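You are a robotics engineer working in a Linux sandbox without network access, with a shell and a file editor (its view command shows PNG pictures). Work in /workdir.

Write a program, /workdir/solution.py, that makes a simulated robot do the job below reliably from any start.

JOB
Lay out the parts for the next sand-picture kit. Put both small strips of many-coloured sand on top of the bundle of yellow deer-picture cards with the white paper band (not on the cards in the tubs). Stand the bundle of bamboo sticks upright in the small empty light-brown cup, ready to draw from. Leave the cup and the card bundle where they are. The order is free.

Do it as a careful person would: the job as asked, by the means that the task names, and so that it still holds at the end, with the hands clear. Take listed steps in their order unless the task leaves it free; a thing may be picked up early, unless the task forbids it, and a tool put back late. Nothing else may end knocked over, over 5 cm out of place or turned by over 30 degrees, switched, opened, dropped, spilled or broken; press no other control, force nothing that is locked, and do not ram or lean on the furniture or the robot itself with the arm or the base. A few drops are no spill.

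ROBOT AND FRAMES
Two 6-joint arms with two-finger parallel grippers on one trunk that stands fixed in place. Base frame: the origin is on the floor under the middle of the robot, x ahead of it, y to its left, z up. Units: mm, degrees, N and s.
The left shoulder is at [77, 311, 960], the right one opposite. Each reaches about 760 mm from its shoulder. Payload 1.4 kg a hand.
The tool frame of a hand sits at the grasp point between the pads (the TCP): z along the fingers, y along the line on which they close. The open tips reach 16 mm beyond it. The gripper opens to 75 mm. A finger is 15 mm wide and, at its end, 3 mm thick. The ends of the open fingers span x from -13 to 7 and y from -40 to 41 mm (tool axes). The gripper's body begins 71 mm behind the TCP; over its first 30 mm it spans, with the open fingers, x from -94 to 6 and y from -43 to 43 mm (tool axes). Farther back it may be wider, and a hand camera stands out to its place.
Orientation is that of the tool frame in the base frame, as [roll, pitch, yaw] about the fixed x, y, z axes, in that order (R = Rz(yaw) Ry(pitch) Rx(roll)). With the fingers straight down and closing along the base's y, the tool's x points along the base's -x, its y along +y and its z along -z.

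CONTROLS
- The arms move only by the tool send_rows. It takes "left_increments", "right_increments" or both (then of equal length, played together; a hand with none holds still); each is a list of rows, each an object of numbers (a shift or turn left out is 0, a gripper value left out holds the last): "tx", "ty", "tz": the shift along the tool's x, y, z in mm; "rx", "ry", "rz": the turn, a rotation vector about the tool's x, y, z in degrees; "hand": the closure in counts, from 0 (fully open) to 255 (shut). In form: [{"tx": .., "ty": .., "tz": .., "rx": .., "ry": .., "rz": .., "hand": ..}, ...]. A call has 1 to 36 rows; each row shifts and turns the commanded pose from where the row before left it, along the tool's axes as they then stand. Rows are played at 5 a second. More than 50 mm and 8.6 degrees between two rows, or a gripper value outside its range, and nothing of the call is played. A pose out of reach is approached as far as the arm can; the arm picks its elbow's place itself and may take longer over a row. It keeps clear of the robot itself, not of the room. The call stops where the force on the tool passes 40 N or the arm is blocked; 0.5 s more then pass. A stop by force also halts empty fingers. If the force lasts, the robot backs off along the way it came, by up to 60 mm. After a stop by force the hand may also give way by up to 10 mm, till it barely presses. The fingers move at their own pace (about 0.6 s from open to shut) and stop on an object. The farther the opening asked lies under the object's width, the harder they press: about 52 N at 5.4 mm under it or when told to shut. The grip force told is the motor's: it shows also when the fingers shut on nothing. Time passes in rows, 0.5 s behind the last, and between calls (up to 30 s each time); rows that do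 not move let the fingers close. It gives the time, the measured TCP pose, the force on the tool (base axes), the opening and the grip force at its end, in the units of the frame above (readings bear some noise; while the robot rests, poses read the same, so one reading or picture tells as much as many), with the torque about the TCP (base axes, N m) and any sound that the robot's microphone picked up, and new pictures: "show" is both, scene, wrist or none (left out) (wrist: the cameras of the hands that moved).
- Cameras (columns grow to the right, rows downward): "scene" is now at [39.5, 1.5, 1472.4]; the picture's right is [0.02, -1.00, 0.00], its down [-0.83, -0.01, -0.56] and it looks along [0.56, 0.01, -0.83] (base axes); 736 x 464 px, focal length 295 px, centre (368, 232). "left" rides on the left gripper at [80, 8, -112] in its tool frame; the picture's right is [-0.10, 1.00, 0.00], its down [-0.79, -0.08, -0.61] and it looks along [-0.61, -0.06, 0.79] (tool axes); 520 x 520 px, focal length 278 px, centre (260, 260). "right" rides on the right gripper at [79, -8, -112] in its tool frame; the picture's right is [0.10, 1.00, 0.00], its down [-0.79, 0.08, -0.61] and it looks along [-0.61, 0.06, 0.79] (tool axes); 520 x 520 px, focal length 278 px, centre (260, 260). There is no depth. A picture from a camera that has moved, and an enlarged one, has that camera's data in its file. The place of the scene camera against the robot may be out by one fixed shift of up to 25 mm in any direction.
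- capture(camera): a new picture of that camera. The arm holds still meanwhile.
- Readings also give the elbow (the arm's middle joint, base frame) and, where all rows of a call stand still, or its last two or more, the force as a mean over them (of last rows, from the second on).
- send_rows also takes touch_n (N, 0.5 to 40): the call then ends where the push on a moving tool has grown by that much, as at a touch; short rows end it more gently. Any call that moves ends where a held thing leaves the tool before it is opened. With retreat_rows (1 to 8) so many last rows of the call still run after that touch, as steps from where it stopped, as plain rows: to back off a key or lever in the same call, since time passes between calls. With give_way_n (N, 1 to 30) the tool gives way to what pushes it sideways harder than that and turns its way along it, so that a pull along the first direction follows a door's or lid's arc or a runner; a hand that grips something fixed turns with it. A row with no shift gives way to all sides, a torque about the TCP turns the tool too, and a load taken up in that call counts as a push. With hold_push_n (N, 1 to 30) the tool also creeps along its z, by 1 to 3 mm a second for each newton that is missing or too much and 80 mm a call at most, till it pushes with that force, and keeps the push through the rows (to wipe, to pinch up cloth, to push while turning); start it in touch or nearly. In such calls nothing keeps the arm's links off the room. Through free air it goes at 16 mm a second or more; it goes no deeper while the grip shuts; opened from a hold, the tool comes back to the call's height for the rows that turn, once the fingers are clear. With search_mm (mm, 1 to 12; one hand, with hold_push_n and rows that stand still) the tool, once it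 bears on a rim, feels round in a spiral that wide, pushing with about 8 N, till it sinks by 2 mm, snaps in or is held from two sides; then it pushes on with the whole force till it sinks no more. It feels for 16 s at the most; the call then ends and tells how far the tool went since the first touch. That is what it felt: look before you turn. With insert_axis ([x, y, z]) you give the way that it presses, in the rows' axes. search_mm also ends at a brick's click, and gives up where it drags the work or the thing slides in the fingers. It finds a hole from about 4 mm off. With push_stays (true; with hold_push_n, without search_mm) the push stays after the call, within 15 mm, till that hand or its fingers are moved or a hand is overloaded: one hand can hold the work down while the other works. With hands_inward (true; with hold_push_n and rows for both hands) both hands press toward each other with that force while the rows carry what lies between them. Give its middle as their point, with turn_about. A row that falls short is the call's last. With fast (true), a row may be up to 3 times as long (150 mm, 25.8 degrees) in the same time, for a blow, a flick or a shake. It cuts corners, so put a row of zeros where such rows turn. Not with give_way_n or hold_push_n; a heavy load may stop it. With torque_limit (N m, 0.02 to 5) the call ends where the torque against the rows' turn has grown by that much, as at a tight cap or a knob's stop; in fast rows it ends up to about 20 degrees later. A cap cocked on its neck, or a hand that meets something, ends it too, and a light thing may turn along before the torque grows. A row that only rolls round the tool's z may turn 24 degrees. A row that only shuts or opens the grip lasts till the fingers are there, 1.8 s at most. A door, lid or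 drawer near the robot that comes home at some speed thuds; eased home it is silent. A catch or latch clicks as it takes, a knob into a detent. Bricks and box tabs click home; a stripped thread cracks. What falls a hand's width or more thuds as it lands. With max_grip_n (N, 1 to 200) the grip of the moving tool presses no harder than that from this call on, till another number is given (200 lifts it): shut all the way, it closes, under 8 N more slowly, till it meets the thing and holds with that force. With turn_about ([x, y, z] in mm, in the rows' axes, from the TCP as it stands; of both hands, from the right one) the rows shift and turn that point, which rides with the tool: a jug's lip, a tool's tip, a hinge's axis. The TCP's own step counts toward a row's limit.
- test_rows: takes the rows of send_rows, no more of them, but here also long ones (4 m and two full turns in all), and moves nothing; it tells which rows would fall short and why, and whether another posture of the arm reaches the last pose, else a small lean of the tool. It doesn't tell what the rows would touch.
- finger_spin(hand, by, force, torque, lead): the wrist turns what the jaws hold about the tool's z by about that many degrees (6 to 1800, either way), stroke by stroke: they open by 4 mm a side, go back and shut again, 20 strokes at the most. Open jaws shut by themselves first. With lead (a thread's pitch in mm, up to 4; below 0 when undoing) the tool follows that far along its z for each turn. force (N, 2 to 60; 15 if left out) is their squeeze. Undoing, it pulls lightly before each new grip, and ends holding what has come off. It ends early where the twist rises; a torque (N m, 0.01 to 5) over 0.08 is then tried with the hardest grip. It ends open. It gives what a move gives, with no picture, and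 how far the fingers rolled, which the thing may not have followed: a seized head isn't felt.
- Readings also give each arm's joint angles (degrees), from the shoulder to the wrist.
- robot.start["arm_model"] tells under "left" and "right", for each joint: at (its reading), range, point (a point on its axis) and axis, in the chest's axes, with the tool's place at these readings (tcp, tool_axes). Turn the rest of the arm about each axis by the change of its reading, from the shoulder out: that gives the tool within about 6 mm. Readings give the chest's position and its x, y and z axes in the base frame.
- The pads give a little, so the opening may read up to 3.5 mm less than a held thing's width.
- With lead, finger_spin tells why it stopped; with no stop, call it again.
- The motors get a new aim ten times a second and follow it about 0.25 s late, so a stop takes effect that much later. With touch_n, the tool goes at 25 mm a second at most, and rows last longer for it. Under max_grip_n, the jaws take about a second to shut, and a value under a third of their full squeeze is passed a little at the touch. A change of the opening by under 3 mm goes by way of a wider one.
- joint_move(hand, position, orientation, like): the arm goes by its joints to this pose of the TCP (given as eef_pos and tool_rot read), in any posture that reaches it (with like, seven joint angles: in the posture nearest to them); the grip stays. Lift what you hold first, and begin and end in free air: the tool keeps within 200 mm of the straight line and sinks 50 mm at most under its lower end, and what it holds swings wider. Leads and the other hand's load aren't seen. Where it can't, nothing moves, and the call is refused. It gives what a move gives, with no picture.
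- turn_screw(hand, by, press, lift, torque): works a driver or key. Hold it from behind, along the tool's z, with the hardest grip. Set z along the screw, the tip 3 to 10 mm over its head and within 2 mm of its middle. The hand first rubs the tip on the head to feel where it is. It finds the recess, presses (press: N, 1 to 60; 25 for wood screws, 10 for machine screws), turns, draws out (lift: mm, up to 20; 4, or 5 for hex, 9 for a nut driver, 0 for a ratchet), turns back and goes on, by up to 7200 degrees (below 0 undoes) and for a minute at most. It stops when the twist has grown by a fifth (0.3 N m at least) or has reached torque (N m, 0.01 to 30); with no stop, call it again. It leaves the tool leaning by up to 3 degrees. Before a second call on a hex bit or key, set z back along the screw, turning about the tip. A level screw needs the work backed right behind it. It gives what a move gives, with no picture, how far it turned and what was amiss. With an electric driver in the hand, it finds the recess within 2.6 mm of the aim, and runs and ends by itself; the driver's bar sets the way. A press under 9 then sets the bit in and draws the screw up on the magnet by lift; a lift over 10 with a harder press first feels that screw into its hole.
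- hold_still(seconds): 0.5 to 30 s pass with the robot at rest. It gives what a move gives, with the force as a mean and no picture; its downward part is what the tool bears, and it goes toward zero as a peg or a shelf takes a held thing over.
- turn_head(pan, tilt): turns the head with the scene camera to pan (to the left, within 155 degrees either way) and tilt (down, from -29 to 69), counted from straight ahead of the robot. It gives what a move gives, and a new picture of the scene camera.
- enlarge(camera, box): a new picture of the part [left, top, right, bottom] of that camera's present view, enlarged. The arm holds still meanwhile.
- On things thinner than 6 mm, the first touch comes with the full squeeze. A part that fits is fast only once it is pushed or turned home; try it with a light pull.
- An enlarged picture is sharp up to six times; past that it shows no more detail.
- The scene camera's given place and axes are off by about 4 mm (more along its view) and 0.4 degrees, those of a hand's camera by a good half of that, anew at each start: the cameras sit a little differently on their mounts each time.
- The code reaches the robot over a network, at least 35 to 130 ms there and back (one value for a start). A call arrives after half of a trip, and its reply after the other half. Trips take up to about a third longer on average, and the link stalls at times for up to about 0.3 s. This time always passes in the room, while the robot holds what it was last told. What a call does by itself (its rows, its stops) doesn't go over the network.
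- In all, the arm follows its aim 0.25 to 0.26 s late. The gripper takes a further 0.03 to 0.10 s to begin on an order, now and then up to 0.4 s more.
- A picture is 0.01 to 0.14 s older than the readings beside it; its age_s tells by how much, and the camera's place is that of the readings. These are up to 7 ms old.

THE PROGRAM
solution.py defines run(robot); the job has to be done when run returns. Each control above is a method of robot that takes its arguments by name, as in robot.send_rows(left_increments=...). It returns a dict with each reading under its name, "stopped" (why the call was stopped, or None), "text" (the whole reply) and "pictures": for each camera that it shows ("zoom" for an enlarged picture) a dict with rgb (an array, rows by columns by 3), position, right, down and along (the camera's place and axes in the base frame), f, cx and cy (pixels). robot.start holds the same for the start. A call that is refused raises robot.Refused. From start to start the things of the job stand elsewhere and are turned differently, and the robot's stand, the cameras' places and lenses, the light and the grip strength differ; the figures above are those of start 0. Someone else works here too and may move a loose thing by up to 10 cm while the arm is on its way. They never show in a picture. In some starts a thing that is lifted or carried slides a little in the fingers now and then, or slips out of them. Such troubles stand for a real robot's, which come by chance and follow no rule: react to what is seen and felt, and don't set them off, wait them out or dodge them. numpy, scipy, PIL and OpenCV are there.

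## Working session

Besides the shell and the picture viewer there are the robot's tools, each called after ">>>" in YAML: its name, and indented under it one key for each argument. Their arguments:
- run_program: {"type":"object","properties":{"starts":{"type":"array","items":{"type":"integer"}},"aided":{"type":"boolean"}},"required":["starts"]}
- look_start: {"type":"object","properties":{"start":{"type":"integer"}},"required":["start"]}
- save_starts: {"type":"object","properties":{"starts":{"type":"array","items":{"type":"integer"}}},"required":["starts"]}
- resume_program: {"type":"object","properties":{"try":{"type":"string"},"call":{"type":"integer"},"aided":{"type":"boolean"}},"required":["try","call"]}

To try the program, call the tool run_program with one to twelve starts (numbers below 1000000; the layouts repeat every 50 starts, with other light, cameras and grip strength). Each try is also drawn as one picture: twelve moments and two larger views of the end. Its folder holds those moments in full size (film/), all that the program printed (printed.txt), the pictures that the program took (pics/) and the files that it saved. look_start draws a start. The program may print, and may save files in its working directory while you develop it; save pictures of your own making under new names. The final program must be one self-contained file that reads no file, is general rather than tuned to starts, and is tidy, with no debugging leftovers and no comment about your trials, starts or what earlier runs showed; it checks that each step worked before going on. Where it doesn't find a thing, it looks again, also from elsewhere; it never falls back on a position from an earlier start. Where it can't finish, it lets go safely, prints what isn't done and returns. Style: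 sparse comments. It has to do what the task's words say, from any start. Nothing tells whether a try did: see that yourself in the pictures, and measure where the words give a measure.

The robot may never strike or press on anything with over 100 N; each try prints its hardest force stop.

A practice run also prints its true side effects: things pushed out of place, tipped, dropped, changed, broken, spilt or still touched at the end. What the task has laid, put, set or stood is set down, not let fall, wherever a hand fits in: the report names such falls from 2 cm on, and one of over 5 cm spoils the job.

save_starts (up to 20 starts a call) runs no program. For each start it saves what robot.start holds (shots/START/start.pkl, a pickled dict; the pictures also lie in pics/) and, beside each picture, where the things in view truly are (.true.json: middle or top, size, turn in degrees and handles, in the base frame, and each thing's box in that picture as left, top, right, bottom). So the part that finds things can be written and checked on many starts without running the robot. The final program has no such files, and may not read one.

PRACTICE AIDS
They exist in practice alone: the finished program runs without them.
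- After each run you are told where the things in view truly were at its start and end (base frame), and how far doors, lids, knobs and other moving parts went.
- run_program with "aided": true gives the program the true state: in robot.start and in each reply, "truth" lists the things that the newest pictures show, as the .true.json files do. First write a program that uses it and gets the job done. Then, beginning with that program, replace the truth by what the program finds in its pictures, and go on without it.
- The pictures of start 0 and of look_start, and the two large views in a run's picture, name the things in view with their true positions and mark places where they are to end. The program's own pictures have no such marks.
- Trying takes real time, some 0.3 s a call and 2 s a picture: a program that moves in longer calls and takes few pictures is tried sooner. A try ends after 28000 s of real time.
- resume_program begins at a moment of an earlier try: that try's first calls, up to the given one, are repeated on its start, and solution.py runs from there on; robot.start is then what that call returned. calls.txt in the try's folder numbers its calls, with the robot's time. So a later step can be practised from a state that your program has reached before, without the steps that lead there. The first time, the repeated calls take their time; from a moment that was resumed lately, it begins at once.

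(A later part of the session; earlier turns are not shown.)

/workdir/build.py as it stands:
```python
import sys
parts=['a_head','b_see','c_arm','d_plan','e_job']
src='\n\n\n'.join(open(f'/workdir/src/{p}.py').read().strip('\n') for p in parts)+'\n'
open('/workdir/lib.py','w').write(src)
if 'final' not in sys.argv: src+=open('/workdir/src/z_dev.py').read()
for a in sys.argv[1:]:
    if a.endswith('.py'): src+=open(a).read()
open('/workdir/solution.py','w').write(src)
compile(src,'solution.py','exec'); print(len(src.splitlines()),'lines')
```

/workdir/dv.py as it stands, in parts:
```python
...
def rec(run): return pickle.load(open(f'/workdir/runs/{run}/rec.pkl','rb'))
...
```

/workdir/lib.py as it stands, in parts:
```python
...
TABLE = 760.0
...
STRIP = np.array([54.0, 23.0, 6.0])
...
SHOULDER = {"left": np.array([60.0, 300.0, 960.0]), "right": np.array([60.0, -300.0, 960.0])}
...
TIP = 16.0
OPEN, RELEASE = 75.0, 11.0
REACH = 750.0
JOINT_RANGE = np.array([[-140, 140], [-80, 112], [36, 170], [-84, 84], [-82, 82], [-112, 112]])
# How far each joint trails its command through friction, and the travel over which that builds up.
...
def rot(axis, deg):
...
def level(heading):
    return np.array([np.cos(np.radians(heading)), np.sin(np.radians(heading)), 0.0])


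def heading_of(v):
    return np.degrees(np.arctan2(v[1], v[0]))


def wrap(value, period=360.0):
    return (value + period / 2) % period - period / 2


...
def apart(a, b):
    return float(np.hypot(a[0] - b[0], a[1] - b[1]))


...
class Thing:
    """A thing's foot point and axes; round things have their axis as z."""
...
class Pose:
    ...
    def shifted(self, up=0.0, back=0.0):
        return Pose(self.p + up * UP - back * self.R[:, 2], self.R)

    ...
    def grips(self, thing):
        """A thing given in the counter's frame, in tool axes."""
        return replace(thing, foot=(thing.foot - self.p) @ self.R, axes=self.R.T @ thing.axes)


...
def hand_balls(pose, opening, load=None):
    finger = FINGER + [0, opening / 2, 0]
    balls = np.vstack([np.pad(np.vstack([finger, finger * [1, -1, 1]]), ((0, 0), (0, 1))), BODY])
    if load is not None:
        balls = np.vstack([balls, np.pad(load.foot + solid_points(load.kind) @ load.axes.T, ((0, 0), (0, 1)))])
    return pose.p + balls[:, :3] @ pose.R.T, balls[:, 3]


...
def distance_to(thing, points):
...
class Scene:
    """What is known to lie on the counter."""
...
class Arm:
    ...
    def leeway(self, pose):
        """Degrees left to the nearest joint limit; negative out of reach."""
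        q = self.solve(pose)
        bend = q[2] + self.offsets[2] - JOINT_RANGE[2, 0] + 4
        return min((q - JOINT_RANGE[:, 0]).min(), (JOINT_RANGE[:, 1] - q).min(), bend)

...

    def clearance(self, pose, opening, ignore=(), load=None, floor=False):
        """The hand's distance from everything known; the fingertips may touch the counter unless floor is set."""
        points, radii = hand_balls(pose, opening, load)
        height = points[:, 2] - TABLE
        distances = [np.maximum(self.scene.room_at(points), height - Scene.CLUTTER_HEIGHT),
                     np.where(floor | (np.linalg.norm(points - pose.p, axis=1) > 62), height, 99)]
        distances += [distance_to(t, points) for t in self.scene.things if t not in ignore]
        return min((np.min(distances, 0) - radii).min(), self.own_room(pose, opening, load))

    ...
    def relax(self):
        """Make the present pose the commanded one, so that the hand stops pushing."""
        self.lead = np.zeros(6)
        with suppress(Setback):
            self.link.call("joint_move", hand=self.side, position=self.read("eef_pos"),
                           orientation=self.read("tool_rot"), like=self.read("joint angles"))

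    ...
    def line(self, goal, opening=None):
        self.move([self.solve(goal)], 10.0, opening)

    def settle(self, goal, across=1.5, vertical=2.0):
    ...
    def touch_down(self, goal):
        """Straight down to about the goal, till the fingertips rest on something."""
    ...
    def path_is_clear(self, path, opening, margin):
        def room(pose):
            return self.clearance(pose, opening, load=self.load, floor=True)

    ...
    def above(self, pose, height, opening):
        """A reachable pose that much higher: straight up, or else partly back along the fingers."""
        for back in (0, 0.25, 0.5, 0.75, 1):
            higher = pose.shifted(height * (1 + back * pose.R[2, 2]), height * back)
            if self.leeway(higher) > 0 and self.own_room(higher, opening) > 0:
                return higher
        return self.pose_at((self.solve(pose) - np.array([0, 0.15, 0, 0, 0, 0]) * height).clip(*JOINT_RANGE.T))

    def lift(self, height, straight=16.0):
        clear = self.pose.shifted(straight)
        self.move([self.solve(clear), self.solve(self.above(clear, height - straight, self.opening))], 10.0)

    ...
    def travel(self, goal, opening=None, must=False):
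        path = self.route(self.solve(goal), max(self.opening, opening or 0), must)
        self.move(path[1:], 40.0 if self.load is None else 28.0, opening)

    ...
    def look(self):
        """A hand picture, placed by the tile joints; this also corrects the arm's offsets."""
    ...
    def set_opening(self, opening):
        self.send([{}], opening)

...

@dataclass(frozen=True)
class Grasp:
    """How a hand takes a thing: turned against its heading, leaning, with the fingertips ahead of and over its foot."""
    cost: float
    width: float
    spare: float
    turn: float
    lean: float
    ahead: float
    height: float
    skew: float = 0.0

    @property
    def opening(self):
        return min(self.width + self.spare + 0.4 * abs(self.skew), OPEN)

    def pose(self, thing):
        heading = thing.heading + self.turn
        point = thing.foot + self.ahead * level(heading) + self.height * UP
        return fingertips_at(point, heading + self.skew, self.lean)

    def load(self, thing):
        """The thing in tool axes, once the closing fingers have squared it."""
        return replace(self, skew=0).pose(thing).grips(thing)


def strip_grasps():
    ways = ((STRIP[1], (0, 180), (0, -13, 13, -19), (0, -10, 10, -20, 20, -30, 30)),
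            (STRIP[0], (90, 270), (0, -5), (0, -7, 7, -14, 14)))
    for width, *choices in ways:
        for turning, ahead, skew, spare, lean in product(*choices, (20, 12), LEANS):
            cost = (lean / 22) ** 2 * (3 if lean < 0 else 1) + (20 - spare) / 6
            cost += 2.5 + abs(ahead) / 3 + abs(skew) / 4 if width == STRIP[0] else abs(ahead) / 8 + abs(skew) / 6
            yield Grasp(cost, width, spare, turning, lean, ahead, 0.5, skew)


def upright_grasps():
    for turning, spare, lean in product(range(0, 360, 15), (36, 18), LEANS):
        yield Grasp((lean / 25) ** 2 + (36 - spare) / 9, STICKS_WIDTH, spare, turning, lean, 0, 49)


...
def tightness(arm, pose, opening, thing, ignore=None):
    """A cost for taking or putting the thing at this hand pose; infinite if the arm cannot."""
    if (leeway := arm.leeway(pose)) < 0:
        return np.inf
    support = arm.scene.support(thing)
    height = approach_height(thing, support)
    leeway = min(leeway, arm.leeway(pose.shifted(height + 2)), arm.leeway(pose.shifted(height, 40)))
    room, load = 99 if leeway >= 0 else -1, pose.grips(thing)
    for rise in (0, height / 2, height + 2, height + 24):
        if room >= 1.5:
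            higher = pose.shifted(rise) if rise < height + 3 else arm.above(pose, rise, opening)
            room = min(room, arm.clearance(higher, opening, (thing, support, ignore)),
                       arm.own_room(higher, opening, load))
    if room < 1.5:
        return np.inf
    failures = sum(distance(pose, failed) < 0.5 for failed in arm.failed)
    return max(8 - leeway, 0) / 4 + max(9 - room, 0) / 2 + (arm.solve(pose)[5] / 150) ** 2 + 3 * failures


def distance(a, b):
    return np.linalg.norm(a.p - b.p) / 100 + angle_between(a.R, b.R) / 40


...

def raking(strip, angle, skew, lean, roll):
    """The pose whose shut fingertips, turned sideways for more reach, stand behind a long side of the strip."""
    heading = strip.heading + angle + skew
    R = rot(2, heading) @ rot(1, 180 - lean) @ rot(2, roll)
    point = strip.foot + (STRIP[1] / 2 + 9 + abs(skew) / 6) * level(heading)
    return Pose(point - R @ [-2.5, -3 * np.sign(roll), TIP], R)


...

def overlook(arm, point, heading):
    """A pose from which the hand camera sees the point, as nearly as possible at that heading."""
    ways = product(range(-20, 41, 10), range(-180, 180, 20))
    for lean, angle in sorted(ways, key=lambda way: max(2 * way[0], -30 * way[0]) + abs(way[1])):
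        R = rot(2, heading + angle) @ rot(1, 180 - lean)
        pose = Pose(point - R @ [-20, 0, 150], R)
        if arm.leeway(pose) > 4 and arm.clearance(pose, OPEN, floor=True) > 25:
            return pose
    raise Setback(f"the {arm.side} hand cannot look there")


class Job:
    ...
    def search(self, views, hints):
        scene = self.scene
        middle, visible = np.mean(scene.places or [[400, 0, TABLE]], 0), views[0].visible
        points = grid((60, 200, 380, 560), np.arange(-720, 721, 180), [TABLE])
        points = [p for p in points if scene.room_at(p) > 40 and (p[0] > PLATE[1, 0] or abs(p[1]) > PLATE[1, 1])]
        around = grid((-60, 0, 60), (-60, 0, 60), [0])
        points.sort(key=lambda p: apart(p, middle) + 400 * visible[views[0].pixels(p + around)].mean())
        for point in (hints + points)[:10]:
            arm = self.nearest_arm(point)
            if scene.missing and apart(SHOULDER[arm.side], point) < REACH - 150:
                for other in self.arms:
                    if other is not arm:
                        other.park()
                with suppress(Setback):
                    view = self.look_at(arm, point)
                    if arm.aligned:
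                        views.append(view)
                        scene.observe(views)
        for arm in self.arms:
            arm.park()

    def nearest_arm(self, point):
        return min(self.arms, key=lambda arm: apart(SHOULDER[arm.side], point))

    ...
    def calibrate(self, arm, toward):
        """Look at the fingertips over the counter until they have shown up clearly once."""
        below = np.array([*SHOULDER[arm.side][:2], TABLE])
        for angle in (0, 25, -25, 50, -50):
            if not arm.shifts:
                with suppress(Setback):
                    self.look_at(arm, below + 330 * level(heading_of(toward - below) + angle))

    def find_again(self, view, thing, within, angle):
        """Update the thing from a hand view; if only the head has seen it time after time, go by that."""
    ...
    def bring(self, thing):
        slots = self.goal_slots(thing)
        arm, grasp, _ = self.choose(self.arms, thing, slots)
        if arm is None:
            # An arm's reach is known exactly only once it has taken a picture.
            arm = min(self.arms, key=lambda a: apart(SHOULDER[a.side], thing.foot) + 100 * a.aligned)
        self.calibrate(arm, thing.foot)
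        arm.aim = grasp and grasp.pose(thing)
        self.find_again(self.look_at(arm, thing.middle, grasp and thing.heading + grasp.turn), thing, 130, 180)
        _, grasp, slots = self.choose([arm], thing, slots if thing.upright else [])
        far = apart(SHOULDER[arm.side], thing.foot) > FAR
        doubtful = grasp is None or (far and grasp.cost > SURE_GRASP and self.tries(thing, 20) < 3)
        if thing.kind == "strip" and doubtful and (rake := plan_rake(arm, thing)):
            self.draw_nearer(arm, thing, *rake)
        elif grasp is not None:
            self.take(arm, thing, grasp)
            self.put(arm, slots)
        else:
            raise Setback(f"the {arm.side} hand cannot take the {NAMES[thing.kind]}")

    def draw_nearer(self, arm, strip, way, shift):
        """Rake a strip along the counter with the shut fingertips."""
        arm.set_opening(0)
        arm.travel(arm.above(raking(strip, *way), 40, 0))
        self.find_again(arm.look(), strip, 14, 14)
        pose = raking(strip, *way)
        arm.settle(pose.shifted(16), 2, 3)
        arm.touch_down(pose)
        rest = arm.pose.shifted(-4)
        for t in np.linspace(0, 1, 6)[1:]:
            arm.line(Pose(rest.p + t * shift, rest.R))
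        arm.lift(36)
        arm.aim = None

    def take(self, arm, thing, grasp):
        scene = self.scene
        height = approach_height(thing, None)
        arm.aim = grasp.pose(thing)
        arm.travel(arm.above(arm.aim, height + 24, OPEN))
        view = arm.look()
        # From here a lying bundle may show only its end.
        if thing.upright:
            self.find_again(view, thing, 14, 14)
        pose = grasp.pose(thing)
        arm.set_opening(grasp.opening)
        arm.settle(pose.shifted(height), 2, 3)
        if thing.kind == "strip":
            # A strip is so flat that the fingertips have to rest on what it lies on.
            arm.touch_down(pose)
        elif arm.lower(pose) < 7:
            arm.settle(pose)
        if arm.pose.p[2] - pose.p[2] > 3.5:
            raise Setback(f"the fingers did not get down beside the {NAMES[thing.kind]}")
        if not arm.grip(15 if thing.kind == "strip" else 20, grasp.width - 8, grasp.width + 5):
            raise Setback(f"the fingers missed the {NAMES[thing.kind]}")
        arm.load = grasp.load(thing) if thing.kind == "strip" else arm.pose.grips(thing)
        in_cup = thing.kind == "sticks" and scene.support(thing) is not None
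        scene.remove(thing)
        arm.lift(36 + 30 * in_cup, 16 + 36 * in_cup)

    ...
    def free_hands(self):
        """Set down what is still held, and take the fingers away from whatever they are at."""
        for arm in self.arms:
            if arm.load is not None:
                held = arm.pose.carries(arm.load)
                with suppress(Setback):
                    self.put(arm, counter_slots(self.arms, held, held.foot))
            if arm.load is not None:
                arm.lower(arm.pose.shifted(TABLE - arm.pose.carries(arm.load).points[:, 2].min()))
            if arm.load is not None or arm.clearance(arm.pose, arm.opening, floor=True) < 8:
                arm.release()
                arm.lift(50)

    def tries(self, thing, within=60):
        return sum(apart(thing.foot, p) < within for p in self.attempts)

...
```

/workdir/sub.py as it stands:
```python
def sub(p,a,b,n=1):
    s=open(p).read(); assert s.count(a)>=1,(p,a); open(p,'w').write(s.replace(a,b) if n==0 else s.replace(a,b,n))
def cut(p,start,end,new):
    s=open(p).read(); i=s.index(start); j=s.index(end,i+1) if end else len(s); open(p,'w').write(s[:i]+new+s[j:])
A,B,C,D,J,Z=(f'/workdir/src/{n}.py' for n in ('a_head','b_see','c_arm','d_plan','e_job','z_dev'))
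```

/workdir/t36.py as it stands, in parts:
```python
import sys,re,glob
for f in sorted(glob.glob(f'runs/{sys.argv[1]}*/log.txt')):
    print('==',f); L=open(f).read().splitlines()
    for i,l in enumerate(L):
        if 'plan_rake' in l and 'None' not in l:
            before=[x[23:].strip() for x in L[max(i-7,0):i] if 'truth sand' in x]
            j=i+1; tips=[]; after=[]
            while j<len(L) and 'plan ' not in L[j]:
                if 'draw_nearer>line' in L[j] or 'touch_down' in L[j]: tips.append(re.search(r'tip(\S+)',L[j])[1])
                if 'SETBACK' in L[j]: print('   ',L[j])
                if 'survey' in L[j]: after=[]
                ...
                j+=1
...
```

```bash
cd /workdir && cat > e6.py <<'E'
from sub import *
sub(A,'REACH = 750.0','REACH = 790.0')
sub(A,'[36, 170]','[24, 170]')
sub(C,'''        bend = q[2] + self.offsets[2] - JOINT_RANGE[2, 0] + 4
''','''        bend = (q[2] + min(self.offsets[2] + 4, 0) - JOINT_RANGE[2, 0]) / 2.5
''')
sub(C,'''"""Degrees left to the nearest joint limit; negative out of reach."""''','''"""Degrees left to the nearest joint limit, less for the stretching elbow; negative out of reach."""''')
sub(C,'''    def clearance(self, pose, opening, ignore=(), load=None, floor=False):
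        """The hand's distance from everything known; the fingertips may touch the counter unless floor is set."""''','''    def clearance(self, pose, opening, ignore=(), load=None, low=0.0):
        """The hand's distance from everything known; its parts within low of the TCP may come down to the counter."""''')
sub(C,'np.where(floor | (np.linalg.norm(points - pose.p, axis=1) > 62), height, 99)]','np.where(np.linalg.norm(points - pose.p, axis=1) >= low, height, 99)]')
sub(C,'load=self.load, floor=True)','load=self.load)')
sub(D,'arm.clearance(higher, opening, (thing, support, ignore)),','arm.clearance(higher, opening, (thing, support, ignore), low=62),')
sub(D,'arm.clearance(pose, OPEN, floor=True)','arm.clearance(pose, OPEN)')
sub(J,'arm.clearance(arm.pose, arm.opening, floor=True)','arm.clearance(arm.pose, arm.opening)')
sub(J,'REACH - 150','FAR')
cut(D,'def raking(','def overlook(','''@dataclass(frozen=True)
class Rake:
    """The shut fingertips, rolled sideways for more reach, stand on a bearing from a strip and pull through it."""
    bearing: float
    turn: float
    lean: float
    roll: float

    def pose(self, strip):
        R = rot(2, strip.heading + self.turn) @ rot(1, 180 - self.lean) @ rot(2, self.roll)
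        beside = STRIP[1] / 2 + 8 + 5 * abs(level(self.turn)[0])
        point = strip.foot + beside / abs(level(self.bearing)[1]) * level(strip.heading + self.bearing)
        return Pose(point - R @ [-1, -3 * np.sign(self.roll), TIP], R)


def plan_rake(arm, strip):
    """The way to stand beside a far strip and the shift that draws it nearer, or None."""
    least, choice = np.inf, None
    outward = heading_of(strip.foot - SHOULDER[arm.side]) - strip.heading
    bearings = [side + skew for side in (90, 270) for skew in range(-30, 31, 15)]
    for lean, bearing, yaw, roll in product(range(28, 61, 4), bearings, range(-30, 31, 15), (90, -90)):
        rake, gain = Rake(bearing, outward + yaw, lean, roll), level(bearing - outward)[0]
        pose = rake.pose(strip)
        if gain < 0.3 or (leeway := min(arm.leeway(pose), arm.leeway(pose.shifted(18)))) < 0:
            continue
        skew = abs(wrap(bearing - 90, 180)) + abs(wrap(rake.turn - 90, 180)) / 3
        overlap = max(2 - distance_to(strip, hand_balls(pose, 0)[0]).min(), 0)
        failures = sum(distance(pose, failed) < 0.3 for failed in arm.failed)
        for length in (70, 45, 25):
            cost = (lean / 25) ** 2 + skew / 12 + max(8 - leeway, 0) / 4 + overlap / 2 + failures - gain * length / 15
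            if cost < least:
                shift = -length * level(strip.heading + bearing)
                poses = [Pose(pose.p + t * shift, pose.R) for t in np.linspace(0, 1, 6)]
                room = min(arm.clearance(on_way, 0, [strip], pose.grips(strip), np.inf) for on_way in poses)
                if room > 4 and (cost := cost + max(22 - room, 0) / 6) < least:
                    least, choice = cost, (rake, shift)
    return choice


''')
cut(J,'    def draw_nearer(','    def take(','''    def draw_nearer(self, arm, strip, rake, shift):
        """Rake a strip along the counter; the next survey shows where it has got to."""
        arm.aim = rake.pose(strip)
        arm.set_opening(0)
        arm.travel(arm.above(arm.aim, 40, 0))
        self.find_again(arm.look(), strip, 14, 14)
        pose = rake.pose(strip)
        arm.settle(pose.shifted(16), 2, 3)
        arm.touch_down(pose)
        rest = arm.pose.shifted(-5)
        for t in np.linspace(0, 1, 6)[1:]:
            arm.line(Pose(rest.p + t * shift, rest.R))
        arm.lift(36)
        arm.failed.append(arm.aim)
        arm.aim = None

''')
sub(J,'''            # An arm's reach is known exactly only once it has taken a picture.
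            arm = min(self.arms, key=lambda a: apart(SHOULDER[a.side], thing.foot) + 100 * a.aligned)
''','''            # An arm's reach is known exactly only once it has taken a picture, so those near enough take turns.
            near = [a for a in self.arms if apart(SHOULDER[a.side], thing.foot) < REACH - 30]
            arm = near[self.tries(thing, 20) % 2] if len(near) == 2 and self.tries(thing, 20) > 1 else self.nearest_arm(thing.foot)
''')
E
python3 e6.py && python3 build.py && cat > t35.py <<'E'
from lib import *
import time
class FA(Arm):
    def __init__(s,side,scene):
        s.side,s.scene,s.offsets,s.failed=side,scene,np.zeros(9),[]
sc=Scene(); arm=FA('left',sc)
print('    ',' '.join('%19d'%a for a in range(0,91,15)))
t0=time.time()
for r in range(620,761,10):
    out=[]
    for a in range(0,91,15):
        t=Thing('strip',np.array([60+r,300,TABLE]),rot(2,a)); c=plan_rake(arm,t)
        out.append('%19s'%('-' if c is None else '%d/%d/%d/%d/%.0f'%(c[0].bearing,c[0].turn+a,c[0].lean,c[0].roll,-c[1][0])))
    print(r,' '.join(out))
print((time.time()-t0)/105)
E
python3 t35.py
```

```text
1629 lines
                       0                  15                  30                  45                  60                  75                  90
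620     60/15/28/-90/35    285/-15/28/90/35    270/-15/28/90/35    270/-15/28/90/49    270/-15/28/90/61    270/-15/28/90/68      270/0/32/90/70
630     60/15/28/-90/35    285/-15/28/90/35    270/-15/28/90/35    270/-15/32/90/49    270/-15/32/90/61    270/-15/32/90/68      270/0/32/90/70
640     60/15/32/-90/35    285/-15/32/90/35    270/-15/32/90/35    270/-15/32/90/49    270/-15/32/90/61    270/-15/32/90/68      270/0/36/90/70
650     60/15/36/-90/35    285/-15/36/90/35    270/-15/36/90/35    270/-15/36/90/49    270/-15/36/90/61    270/-15/36/90/68    270/-15/36/90/70
660     60/15/36/-90/35    285/-15/36/90/35    270/-15/36/90/35    270/-15/36/90/49    270/-15/40/90/61    270/-15/40/90/68      270/0/40/90/70
670     60/15/40/-90/35    285/-15/40/90/35    270/-15/40/90/35    270/-15/40/90/49    270/-15/40/90/61    270/-15/40/90/68    270/-15/40/90/70
680     60/15/44/-90/35    285/-15/40/90/35    270/-15/40/90/35    270/-15/44/90/49    270/-15/44/90/61    270/-15/44/90/68    270/-15/44/90/70
690     60/15/44/-90/35    285/-15/44/90/35    270/-15/44/90/35    270/-15/44/90/49    270/-15/44/90/61    270/-15/44/90/68    270/-15/48/90/70
700     60/15/48/-90/35    285/-15/48/90/35    270/-15/48/90/35    270/-15/48/90/49    270/-15/48/90/61    270/-15/48/90/68    270/-15/48/90/70
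710     60/15/52/-90/35    285/-15/52/90/35    270/-15/52/90/35    270/-15/52/90/49    270/-15/52/90/61    270/-15/52/90/68    270/-15/52/90/70
720     60/15/56/-90/35    285/-15/56/90/35    270/-15/52/90/35    270/-15/56/90/49    270/-15/56/90/61    270/-15/56/90/68    270/-15/56/90/70
730     60/15/56/-90/35    285/-15/60/90/35    270/-15/56/90/35    270/-15/56/90/49    270/-15/60/90/61    270/-15/60/90/68    270/-15/60/90/70
740     60/15/60/-90/35    285/-15/60/90/35    270/-15/60/90/35    255/-15/60/90/35    240/-15/60/90/35                   -                   -
750                   -                   -                   -                   -                   -                   -                   -
760                   -                   -                   -                   -                   -                   -                   -
0.1186492919921875
```

```bash
cd /workdir && cat > e7.py <<'E'
from sub import *
cut(J,'            # An arm\'s reach is known exactly','        self.calibrate(arm, thing.foot)','''            # An arm's reach is known exactly only once it has taken a picture, so those near enough take turns.
            arms = self.nearest_arms(thing.foot)
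            arms = [a for a in arms if apart(SHOULDER[a.side], thing.foot) < REACH - 30] or arms[:1]
            arm = arms[(self.tries(thing, 20) - 1) % len(arms)]
''')
sub(J,'arm = self.nearest_arm(point)','arm = self.nearest_arms(point)[0]')
sub(J,'''    def nearest_arm(self, point):
        return min(self.arms,''','''    def nearest_arms(self, point):
        return sorted(self.arms,''')
E
python3 e7.py && python3 build.py && grep -n "floor" src/*.py; cat t27.py | head -40
```

```text
1630 lines
from dv import *
import sys
from multiprocessing import Pool
def work(run):
    out=[]; R=rec(run); calls={r[1]:r for r in R if r[0]=='call'}; S=scenes(run); sc=Scene(); sc.base=sh=base_shift(S[0])
    heads=[r for r in R if r[0]=='call' and r[2]=='turn_head']
    items=[('H',c,v,None) for c,v in list(zip(heads,S))[:4]]+[('W',calls[l['n']],l['view'],l) for l in looks(run)[:9]]
    for kind,c,v,l in items:
        sc.behind_plate(v); tr=c[4].get('truth',[])
        for f,name in((find_cup,'stick cup'),(find_sticks,'stick bundle'),(find_cards,'card bundle')):
            T=[np.array(t.get('centre',t.get('top')))+sh for t in tr if t['name']==name]
            near=bool(T) and (l is None or apart(T[0],l['pose'].p)<70)
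            if l and l['load'] is not None:
                if f is find_sticks: continue
                t=f(v,None,v.silhouette(l['pose'].carries(l['load']).grown(1.15)))
            else: t=f(v)
            if t is None:
                if near: out.append(f'{run} {kind} {c[1]} MISSED {name}')
            elif not T or apart(t.middle,T[0])>7: out.append(f'{run} {kind} {c[1]} {name} off {apart(t.middle,T[0]) if T else -1:.0f} at {t.foot[:2]} sc{t.score:.2f} seen{t.seen:.2f} {"NEAR" if near else ""}')
    return out
if __name__=='__main__':
    runs={}
    for r in sorted(glob.glob('runs/01[03567]_start*')): runs[r.split('start')[1]]=r.split('/')[1]
    with Pool(2) as p: print('\n'.join(sum(p.map(work,list(runs.values())),[])))
```

>>> run_program:
  starts: [95,99]
  aided: true

```text
start 95: the program ran to its end; ended at 311 s after 174 calls; force stops 0; side effects: none; picture: runs/038_start95/film.png
truly, at the start (base frame, mm): sand strip middle [681.0, 251.0, 763.0], turned 83.0 degrees; card bundle middle [479.0, 174.0, 770.0], turned 60.0 degrees; sand strip middle [775.0, 152.0, 763.0], turned -42.0 degrees; stick bundle middle [443.0, -268.0, 792.0], turned 167.0 degrees; stick cup top [568.0, -134.0, 764.0], turned -58.0 degrees; stick cup middle [568.0, -134.0, 784.0], turned -58.0 degrees
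truly, at the end (base frame, mm): sand strip middle [489.0, 198.0, 783.0], turned 150.0 degrees; card bundle middle [479.0, 174.0, 770.0], turned 60.0 degrees; sand strip middle [467.0, 159.0, 783.0], turned -29.0 degrees; stick bundle middle [566.0, -135.0, 796.0], turned -178.0 degrees; stick cup top [568.0, -134.0, 764.0], turned -58.0 degrees
truly, parts that move: top stock drawer slides from 0 (shut) to 475 (open) mm: 0 at the start, 0 to 0 on the way, 0 at the end; second stock drawer slides from 0 (shut) to 475 (open) mm: 0 at the start, 0 to 0 on the way, 0 at the end
Trying again: the left arm did not get there: held up.

start 99: the program ran to its end; ended at 246 s after 147 calls; force stops 0; side effects: none; picture: runs/038_start99/film.png
truly, at the start (base frame, mm): sand strip middle [708.0, 1.0, 763.0], turned -98.0 degrees; card bundle middle [419.0, -43.0, 770.0], turned -146.0 degrees; sand strip middle [681.0, -146.0, 763.0], turned -153.0 degrees; stick bundle middle [459.0, -539.0, 792.0], turned 0.0 degrees; stick cup top [502.0, -180.0, 764.0], turned 37.0 degrees; stick cup middle [502.0, -180.0, 784.0], turned 37.0 degrees; green mat middle [598.0, 386.0, 761.0]; small usb plug middle [446.0, 677.0, 763.0], turned -30.0 degrees; top stock drawer middle [490.0, -220.0, 614.0], slid to 0.0 (shut 0.0, open 475.0)
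truly, at the end (base frame, mm): sand strip middle [439.0, -27.0, 783.0], turned -56.0 degrees; card bundle middle [419.0, -43.0, 770.0], turned -146.0 degrees; sand strip middle [401.0, -56.0, 783.0], turned -71.0 degrees; stick bundle middle [500.0, -181.0, 796.0], turned 45.0 degrees; stick cup top [502.0, -180.0, 764.0], turned 37.0 degrees
truly, parts that move: top stock drawer slides from 0 (shut) to 475 (open) mm: 0 at the start, 0 to 0 on the way, 0 at the end; second stock drawer slides from 0 (shut) to 475 (open) mm: 0 at the start, 0 to 0 on the way, 0 at the end
```

```bash
cd /workdir && python3 t36.py 038 | cut -c1-260; grep -n "draw_nearer\|SETBACK\|plan" runs/038_start95/log.txt | cut -c1-250
```

```text
== runs/038_start95/log.txt
plan_rake (Rake(bearing=90, turn=np.float64(42.34603263017668), lean=60, roll=-90), array([-44.3, -54.2,  -0. ])) 0.1s ['8.6', '7.7', '6.5', '6.3', '7.7', '8.4', '8.1', '9.3', '9.4']
      ['[775.0, 152.0, 763.0] -42.0 0'] -> ['[489.0, 198.0, 783.0] 150.0 0', '[742.0, 109.0, 763.0] -43.0 0']
plan_rake (Rake(bearing=90, turn=np.float64(39.58584133311116), lean=52, roll=-90), array([-45.3, -53.3,  -0. ])) 0.1s ['5.6', '6.2', '4.5', '5.6', '5.9', '5.9', '6.4', '5.9']
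      ['[742.0, 109.0, 763.0] -43.0 0'] -> ['[489.0, 198.0, 783.0] 150.0 0', '[702.0, 61.0, 763.0] -45.0 0']
plan_rake (Rake(bearing=90, turn=np.float64(38.0365845528206), lean=44, roll=-90), array([-48.1, -50.8,  -0. ])) 0.3s ['8.4', '6.5', '5.2', '4.3', '4.4', '5.2', '4.6', '5.0', '5.0']
      ['[702.0, 61.0, 763.0] -45.0 0'] -> ['[489.0, 198.0, 783.0] 150.0 0', '[656.0, 10.0, 763.0] -44.0 0']
== runs/038_start99/log.txt
plan_rake (Rake(bearing=90, turn=np.float64(88.16609387519827), lean=52, roll=-90), array([-69.4,   8.9,  -0. ])) 0.2s ['4.3', '2.1', '0.7', '2.9', '3.3', '4.4', '4.6', '5.1']
      ['[401.0, -56.0, 783.0] -71.0 0'] -> ['[651.0, 10.0, 763.0] -97.0 0', '[401.0, -56.0, 783.0] -71.0 0']
plan_rake (Rake(bearing=90, turn=np.float64(86.25973796000368), lean=36, roll=-90), array([-69.5,   8.2,  -0. ])) 0.2s ['7.4', '7.9', '2.9', '0.2', '0.1', '1.6', '2.8', '2.6', '2.4', '2.2']
      ['[401.0, -56.0, 783.0] -71.0 0'] -> ['[590.0, 17.0, 763.0] -91.0 0', '[401.0, -56.0, 783.0] -71.0 0']
11:     plan 24 slots ('right', Grasp(cost=0.7055999999999999, width=30.0, spare=36, turn=0, lean=21, ahead=0, height=49, skew=0.0)) 1.1s
20:     plan 24 slots ('right', Grasp(cost=0.7055999999999999, width=30.0, spare=36, turn=0, lean=21, ahead=0, height=49, skew=0.0)) 1.2s
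64:     plan 850 slots ('left', Grasp(cost=5.177685950413224, width=np.float64(54.0), spare=20, turn=270, lean=36, ahead=0, height=0.5, skew=0)) 0.2s
73:     plan 850 slots ('left', Grasp(cost=5.177685950413224, width=np.float64(54.0), spare=20, turn=270, lean=36, ahead=0, height=0.5, skew=0)) 0.1s
114:     plan 266 slots None 0.4s
115:     plan 288 slots None 0.4s
124:     plan 266 slots None 0.2s
125:     plan 288 slots None 0.2s
126:     plan_rake (Rake(bearing=90, turn=np.float64(42.34603263017668), lean=60, roll=-90), array([-44.3, -54.2,  -0. ])) 0.1s
127: 69 t123 l bring>draw_nearer>travel                 via0 p[798.  164.8 817.1] err[0.2 3.7 6.5] tip49.1 F[ 3.1 -2.1  0.7] o0.0
134: 71 t125 l bring>draw_nearer>settle>line            via0 p[795.  162.  785.8] err[-2.9  0.8 -0.8] tip17.6 F[-8.5  0.8  2.7] o0.0
135: 72 t126 l bring>draw_nearer>settle>line            via0 p[796.3 161.4 786.7] err[-1.6  0.1  0.1] tip18.6 F[-15.    2.3   3.8] o0.0
136: 73 t127 l bring>draw_nearer>touch_down>lower>line  via0 p[797.4 161.8 776.6] err[-0.4  0.5  2. ] tip8.6 F[-6.2  0.5  2.1] o0.0
137: 74 t128 l bring>draw_nearer>touch_down>lower>line  via0 p[797.5 161.1 775.7] err[-0.3 -0.2  1.1] tip7.7 F[-0.2 -0.1  0.1] o0.0
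139: 75 t129 l bring>draw_nearer>touch_down>line        via0 p[799.1 160.9 774.4] err[ 1.5 -0.2  3.7] tip6.5 F[-11.    2.    5.5] o0.0
140: 76 t130 l bring>draw_nearer>touch_down>line        via0 p[802.  160.5 774.1] err[ 2.9 -0.4  7.1] tip6.3 F[-8.   0.8  4.2] o0.0
141: 77 t132 l bring>draw_nearer>line                   via0 p[796.7 153.3 775.3] err[3.6 3.6 6.2] tip7.7 F[10.7 -0.5 -2.6] o0.0
142: 78 t133 l bring>draw_nearer>line                   via0 p[787.1 140.8 775.9] err[2.8 2.  6.8] tip8.4 F[ 9.8 -1.4 -2.3] o0.0
143: 79 t135 l bring>draw_nearer>line                   via0 p[778.2 130.4 775.7] err[2.8 2.4 6.6] tip8.1 F[ 0.7  0.1 -0.1] o0.0
144: 80 t136 l bring>draw_nearer>line                   via0 p[770.2 120.1 776.8] err[3.7 2.9 7.8] tip9.3 F[ 8.4 -1.9 -3.4] o0.0
145: 81 t138 l bring>draw_nearer>line                   via0 p[760.7 108.3 776.9] err[3.  2.  7.8] tip9.4 F[11.8 -2.9 -3.7] o0.0
146: 82 t139 l bring>draw_nearer>lift                   via1 p[756.1 109.5 801.2] err[ -4.6   1.1 -11.7] tip33.4 F[ 8.  -1.3 -3.9] o0.0
157:     plan 266 slots None 0.4s
158:     plan 336 slots None 0.4s
167:     plan 266 slots None 0.3s
168:     plan 336 slots None 0.3s
169:     plan_rake (Rake(bearing=90, turn=np.float64(39.58584133311116), lean=52, roll=-90), array([-45.3, -53.3,  -0. ])) 0.1s
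170: 92 t168 l bring>draw_nearer>travel                 via0 p[763.4 120.6 808.8] err[-3.   1.9 -3.5] tip38.6 F[-0.2  0.   1.2] o0.0
177: 94 t171 l bring>draw_nearer>settle>line            via0 p[764.7 118.4 789.7] err[-2.  -0.2  1.5] tip19.8 F[ 4.9 -1.9  0.1] o0.0
178: 95 t172 l bring>draw_nearer>settle>line            via0 p[765.1 116.8 788.4] err[-1.7 -1.9  0.2] tip18.4 F[-1.7  0.6  3.5] o0.0
179: 96 t172 l bring>draw_nearer>settle>line            via0 p[765.5 119.7 787. ] err[-1.2  1.  -1.3] tip17.0 F[-6.8  0.7  1.8] o0.0
180: 97 t174 l bring>draw_nearer>touch_down>lower>line  via0 p[765.9 118.7 775.5] err[-0.9  0.  -0.7] tip5.6 F[-13.3   2.8   3.9] o0.0
182: 98 t174 l bring>draw_nearer>touch_down>line        via0 p[767.  118.8 776. ] err[1.1 0.1 5.5] tip6.2 F[ 2.4 -1.   1.2] o0.0
183: 99 t176 l bring>draw_nearer>touch_down>line        via0 p[768.8 117.9 774.3] err[ 1.8 -0.9  5.7] tip4.5 F[-3.4  2.   3.4] o0.0
184:100 t177 l bring>draw_nearer>line                   via0 p[763.3 110.7 775.1] err[3.6 3.5 5.8] tip5.6 F[ 8.7 -1.6 -1.5] o0.0
185:101 t179 l bring>draw_nearer>line                   via0 p[755.1  98.7 775.3] err[4.5 2.1 6.1] tip5.9 F[ 9.2 -1.8 -0.8] o0.0
186:102 t180 l bring>draw_nearer>line                   via0 p[745.5  87.4 775.4] err[3.9 1.5 6.1] tip5.9 F[ 7.8 -1.7 -0.7] o0.0
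187:103 t182 l bring>draw_nearer>line                   via0 p[737.5  77.6 775.9] err[5.  2.4 6.6] tip6.4 F[ 9.6 -2.7 -2.1] o0.0
188:104 t183 l bring>draw_nearer>line                   via0 p[727.3  65.9 775.4] err[3.9 1.3 6.2] tip5.9 F[ 4.  -0.4 -0.2] o0.0
189:105 t185 l bring>draw_nearer>lift                   via1 p[722.   67.8 795.4] err[ -5.3   1.9 -16.1] tip25.3 F[ 2.5 -0.4 -2.9] o0.0
200:     plan 266 slots ('left', Grasp(cost=7.135330578512396, width=np.float64(23.0), spare=20, turn=0, lean=48, ahead=-19, height=0.5, skew=0)) 0.4s
209:     plan 266 slots ('left', Grasp(cost=7.135330578512396, width=np.float64(23.0), spare=20, turn=0, lean=48, ahead=-19, height=0.5, skew=0)) 0.4s
210:     plan_rake (Rake(bearing=90, turn=np.float64(38.0365845528206), lean=44, roll=-90), array([-48.1, -50.8,  -0. ])) 0.3s
211:115 t216 l bring>draw_nearer>travel                 via0 p[721.9  70.9 808.4] err[-7.4  0.4 -5.2] tip36.5 F[-8.7  2.6  1.7] o0.3
219:117 t219 l bring>draw_nearer>settle>line            via0 p[723.8  71.2 785.7] err[-5.5  1.3 -3.9] tip13.9 F[-12.2   3.6   3.7] o0.3
220:118 t220 l bring>draw_nearer>settle>line            via0 p[725.9  70.7 785.6] err[-3.4  0.8 -4. ] tip14.0 F[0.6 0.1 1.4] o0.3
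221:119 t221 l bring>draw_nearer>settle>line            via0 p[727.7  70.6 788. ] err[-1.6  0.7 -1.6] tip16.3 F[ 3.3 -1.6 -0.3] o0.3
222:120 t222 l bring>draw_nearer>touch_down>lower>line  via0 p[728.   69.3 779.9] err[-1.3 -0.6  2.3] tip8.4 F[-13.4   4.5   4.4] o0.2
223:121 t223 l bring>draw_nearer>touch_down>lower>line  via0 p[728.4  70.4 778. ] err[-0.9  0.5  0.4] tip6.5 F[-7.5  2.6  3.3] o0.3
225:122 t224 l bring>draw_nearer>touch_down>line        via0 p[729.3  69.7 776.6] err[ 0.9 -0.6  3.6] tip5.2 F[-8.2  1.9  4.1] o0.3
226:123 t225 l bring>draw_nearer>touch_down>line        via0 p[730.6  69.4 775.6] err[ 1.3 -0.3  6.5] tip4.3 F[-0.8  0.4  2.6] o0.3
227:124 t227 l bring>draw_nearer>line                   via0 p[725.3  60.4 775.6] err[4.3 1.2 4.9] tip4.4 F[-1.   2.3  1.3] o0.2
228:125 t228 l bring>draw_nearer>line                   via0 p[716.3  50.8 776.4] err[5.  1.8 5.8] tip5.2 F[11.4 -2.5 -2.7] o0.2
229:126 t230 l bring>draw_nearer>line                   via0 p[705.2  40.4 775.8] err[3.4 1.4 5.1] tip4.6 F[-4.9  2.4  0.1] o0.2
230:127 t231 l bring>draw_nearer>line                   via0 p[694.6  29.  776.2] err[2.5 0.2 5.6] tip5.0 F[ 5.  -0.8 -1.8] o0.2
231:128 t232 l bring>draw_nearer>line                   via0 p[685.7  17.3 776.2] err[ 3.2 -1.3  5.6] tip5.0 F[ 5.2 -0.8 -0.8] o0.2
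232:129 t234 l bring>draw_nearer>lift                   via1 p[680.5  19.  800.4] err[ -5.2   1.6 -11.9] tip28.8 F[ 5.6 -2.  -3.2] o0.3
243:     plan 266 slots ('left', Grasp(cost=4.37190082644628, width=np.float64(23.0), spare=20, turn=0, lean=46, ahead=0, height=0.5, skew=0)) 0.1s
244:  !! SETBACK in move the left arm did not get there: held up
255:     plan 266 slots ('left', Grasp(cost=4.37190082644628, width=np.float64(23.0), spare=20, turn=0, lean=46, ahead=0, height=0.5, skew=0)) 0.5s
264:     plan 266 slots ('left', Grasp(cost=4.37190082644628, width=np.float64(23.0), spare=20, turn=0, lean=46, ahead=0, height=0.5, skew=0)) 0.5s
```

```bash
cd /workdir && sed -n '126,133p;233,290p' runs/038_start95/log.txt | cut -c1-230; python3 - <<'E'
from dv import *
for r in rec('038_start95'):
    if r[0]=='move' and (abs(r[4]).max()>2): print(r[1],r[2][-40:],r[3],r[4],r[5])
E
```

```text
     plan_rake (Rake(bearing=90, turn=np.float64(42.34603263017668), lean=60, roll=-90), array([-44.3, -54.2,  -0. ])) 0.1s
 69 t123 l bring>draw_nearer>travel                 via0 p[798.  164.8 817.1] err[0.2 3.7 6.5] tip49.1 F[ 3.1 -2.1  0.7] o0.0
      truth sand strip [489.0, 198.0, 783.0] 150.0 0
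      truth card bundle [479.0, 174.0, 770.0] 60.0 0
      truth sand strip [775.0, 152.0, 763.0] -42.0 0
      truth stick bundle [566.0, -135.0, 796.0] -178.0 0
 70 look#7 o0.0 aligned=True off[-0.5  0.2 -0.9 -0.3 -0.5  2.  15.5 -3.7 -2.8] p[798.3 162.8 816.6] shift[-2.7 -1.2  2.6] n2 0.1s
     find_strips ['strip [795.2 145.  760. ] h-40 z[  0.   0. 100.] sc1.00 seen1.00']
130 t241 l survey>park>travel                       via0 p[  61.6  513.2 1051.2] err[ 7.   0.1 15.4] tip274.4 F[0.4 3.  2.9] o0.3
      truth sand strip [489.0, 198.0, 783.0] 150.0 0
      truth card bundle [479.0, 174.0, 770.0] 60.0 0
      truth sand strip [656.0, 10.0, 763.0] -44.0 0
      truth stick bundle [566.0, -135.0, 796.0] -178.0 0
     find_cards cards [499.1 166.5 760. ] h60 z[  0.   0. 100.] sc0.99 seen1.03 0.3s
     find_cup cup [ 589.1 -140.   760. ] h0 z[  0.   0. 100.] sc0.83 seen1.06 0.3s
     find_sticks sticks [ 592.9 -141.   760. ] h0 z[  0.   0. 100.] sc0.85 seen1.07 0.6s
     find_strips ['strip [675.8   3.1 760. ] h-42 z[  0.   0. 100.] sc1.02 seen1.00', 'strip [509.6 190.6 780. ] h150 z[  0.   0. 100.] sc1.00 seen1.00']
     card_slots 266 0.0s
     plan 266 slots ('left', Grasp(cost=4.37190082644628, width=np.float64(23.0), spare=20, turn=0, lean=46, ahead=0, height=0.5, skew=0)) 0.1s
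  !! SETBACK in move the left arm did not get there: held up
138 t260 l survey>park>travel                       via0 p[  54.6  513.1 1036.3] err[ 0.1 -0.1  0.5] tip259.5 F[0.9 2.6 0.5] o74.9
      truth sand strip [489.0, 198.0, 783.0] 150.0 0
      truth card bundle [479.0, 174.0, 770.0] 60.0 0
      truth sand strip [656.0, 10.0, 763.0] -44.0 0
      truth stick bundle [566.0, -135.0, 796.0] -178.0 0
     find_cards cards [499.4 166.6 760. ] h59 z[  0.   0. 100.] sc0.99 seen1.04 0.4s
     find_cup cup [ 588.9 -140.   760. ] h0 z[  0.   0. 100.] sc0.83 seen1.05 0.3s
     find_sticks sticks [ 592.9 -141.2  760. ] h0 z[  0.   0. 100.] sc0.86 seen1.09 0.5s
     find_strips ['strip [675.8   3.2 760. ] h-42 z[  0.   0. 100.] sc1.02 seen1.00', 'strip [509.6 190.6 780. ] h150 z[  0.   0. 100.] sc0.99 seen1.00']
     card_slots 266 0.0s
     plan 266 slots ('left', Grasp(cost=4.37190082644628, width=np.float64(23.0), spare=20, turn=0, lean=46, ahead=0, height=0.5, skew=0)) 0.5s
144 t270 l bring>look_at>travel                     via0 p[607.1  60.4 879.9] err[ 0.1 -4.3 -3. ] tip103.4 F[ 6.7 -3.7  1.6] o74.9
      truth sand strip [489.0, 198.0, 783.0] 150.0 0
      truth card bundle [479.0, 174.0, 770.0] 60.0 0
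      truth sand strip [656.0, 10.0, 763.0] -44.0 0
      truth stick bundle [566.0, -135.0, 796.0] -178.0 0
      truth stick cup [568.0, -134.0, 784.0] -58.0 0
145 look#12 o74.9 aligned=True off[-0.3 -0.1 -0.5 -0.4 -0.7  2.  17.  -5.2 -3.4] p[608.8  59.3 878.7] shift[-2.4 -1.1  2.8] n5 0.3s
     find_strips ['strip [676.1   3.4 760. ] h-41 z[  0.   0. 100.] sc1.02 seen1.00']
     plan 266 slots ('left', Grasp(cost=4.37190082644628, width=np.float64(23.0), spare=20, turn=0, lean=46, ahead=0, height=0.5, skew=0)) 0.5s
146 t274 l bring>take>travel                        via0 p[667.9   9.2 811.9] err[-1.5 -0.2 -1.7] tip36.8 F[-14.    6.1   0.7] o74.9
      truth sand strip [489.0, 198.0, 783.0] 150.0 0
      truth card bundle [479.0, 174.0, 770.0] 60.0 0
      truth sand strip [656.0, 10.0, 763.0] -44.0 0
      truth stick bundle [566.0, -135.0, 796.0] -178.0 0
      truth stick cup [568.0, -134.0, 784.0] -58.0 0
147 look#13 o74.9 aligned=True off[-0.1 -0.  -0.5 -0.5 -0.7  2.2 16.9 -5.2 -3.2] p[668.3  10.5 810.1] shift[-2.3 -1.   2.6] n6 0.2s
     find_strips ['strip [676.7   3.1 760. ] h-41 z[  0.   0. 100.] sc1.04 seen1.00']
149 t279 l bring>take>settle>line                   via0 p[669.   12.3 788.3] err[-0.9  3.3 -1.2] tip13.1 F[-3.6  1.4  0.7] o43.8
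150 t281 l bring>take>settle>line                   via0 p[669.    9.4 790. ] err[-0.9  0.4  0.5] tip14.9 F[15.8 -6.2 -2.5] o43.8
151 t282 l bring>take>touch_down>lower>line         via0 p[672.   10.1 785.3] err[2.1 1.1 5.7] tip10.3 F[ 2.3 -0.8  1.7] o43.8
152 t284 l bring>take>touch_down>lower>line         via0 p[670.2   9.4 781.7] err[0.3 0.4 2.1] tip6.6 F[-2.3  0.2  0.8] o43.8
153 t284 l bring>take>touch_down>lower>line         via0 p[670.9  10.5 781.4] err[1.  1.5 1.8] tip6.3 F[-3.9  1.6  0.6] o43.8
     lowered to 1.8
154 t285 l bring>take>touch_down>line               via0 p[671.2  10.4 776.9] err[ 0.2 -0.1  0.5] tip1.8 F[-13.2   5.4   2.6] o43.8
155 t286 l bring>take>touch_down>line               via0 p[671.4  10.4 775.5] err[ 0.2 -0.   6.1] tip0.4 F[-8.2  3.3  4.4] o43.8
    grip True o21.2
158 t291 l bring>take>lift                          via1 p[671.8  11.1 809.8] err[-1.7  1.9 -1.9] tip34.7 F[-10.7   3.9  -0.6] o21.2
159 t294 l bring>put>travel                         via0 p[480.7 154.8 831.1] err[-0.2  1.6  2.5] tip56.0 F[ 4.3 -1.8 -1.1] o21.2
      truth sand strip [489.0, 198.0, 783.0] 150.0 0
      truth card bundle [479.0, 174.0, 770.0] 60.0 0
      truth sand strip [463.0, 154.0, 820.0] -31.0 1
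      truth stick bundle [566.0, -135.0, 796.0] -178.0 0
      truth stick cup [568.0, -134.0, 784.0] -58.0 0
160 look#14 o21.2 aligned=True off[-0.2 -0.2 -0.2 -0.8 -0.3  2.3 15.9 -7.  -0.6] p[478.4 151.7 833.7] shift[-2.3 -1.   2.6] n6 0.2s
     find_cards cards [501.5 168.5 760. ] h60 z[  0.   0. 100.] sc0.96 seen0.83 0.2s
66 work>bring>look_at>travel [ 3.  -1.8  1.7] [-0.  -0.9  2.  -0.8 -0.5  0.3] [-11.3  61.6  43.9  35.4   1.3  -2. ]
83 work>survey>park>travel [ 8.1  3.6 15.4] [ 3.3 -0.5  4.  -2.3  2.1  2.2] [91.7 -9.5 96.  82.3 -2.1 -2.2]
89 work>bring>look_at>travel [-1.6 -3.1 -1.9] [ 0.3 -1.1  2.2 -2.3 -0.3 -0.4] [-15.6  54.2  57.9  30.2   0.7  -1.6]
105 work>bring>draw_nearer>lift [ -5.3   1.9 -16.1] [-0.  -1.2  0.7 -2.1 -0.1 -0. ] [ -18.7   68.    62.     1.3  -13.3 -103.5]
106 work>survey>park>travel [ 7.7  4.6 15.2] [ 3.  -0.9  4.3 -2.5  1.9  2.3] [92.  -9.1 95.7 82.5 -1.9 -2.3]
112 work>bring>look_at>travel [-1.9 -3.9 -2.8] [ 0.5 -1.4  2.6 -2.5  0.1 -0.3] [-12.4  55.2  55.5  36.1  20.2  23.4]
130 work>survey>park>travel [ 7.   0.1 15.4] [ 2.8  0.4  3.3 -2.3  1.8  2. ] [ 92.2 -10.4  96.7  82.3  -1.8  -2. ]
```

```bash
cd /workdir && python3 - <<'E'
from sub import *
sub(J,'''        arm.lift(36)
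        arm.failed''','''        arm.lift(48, 28)
        arm.relax()
        arm.failed''')
E
python3 build.py
```

```text
1631 lines
```

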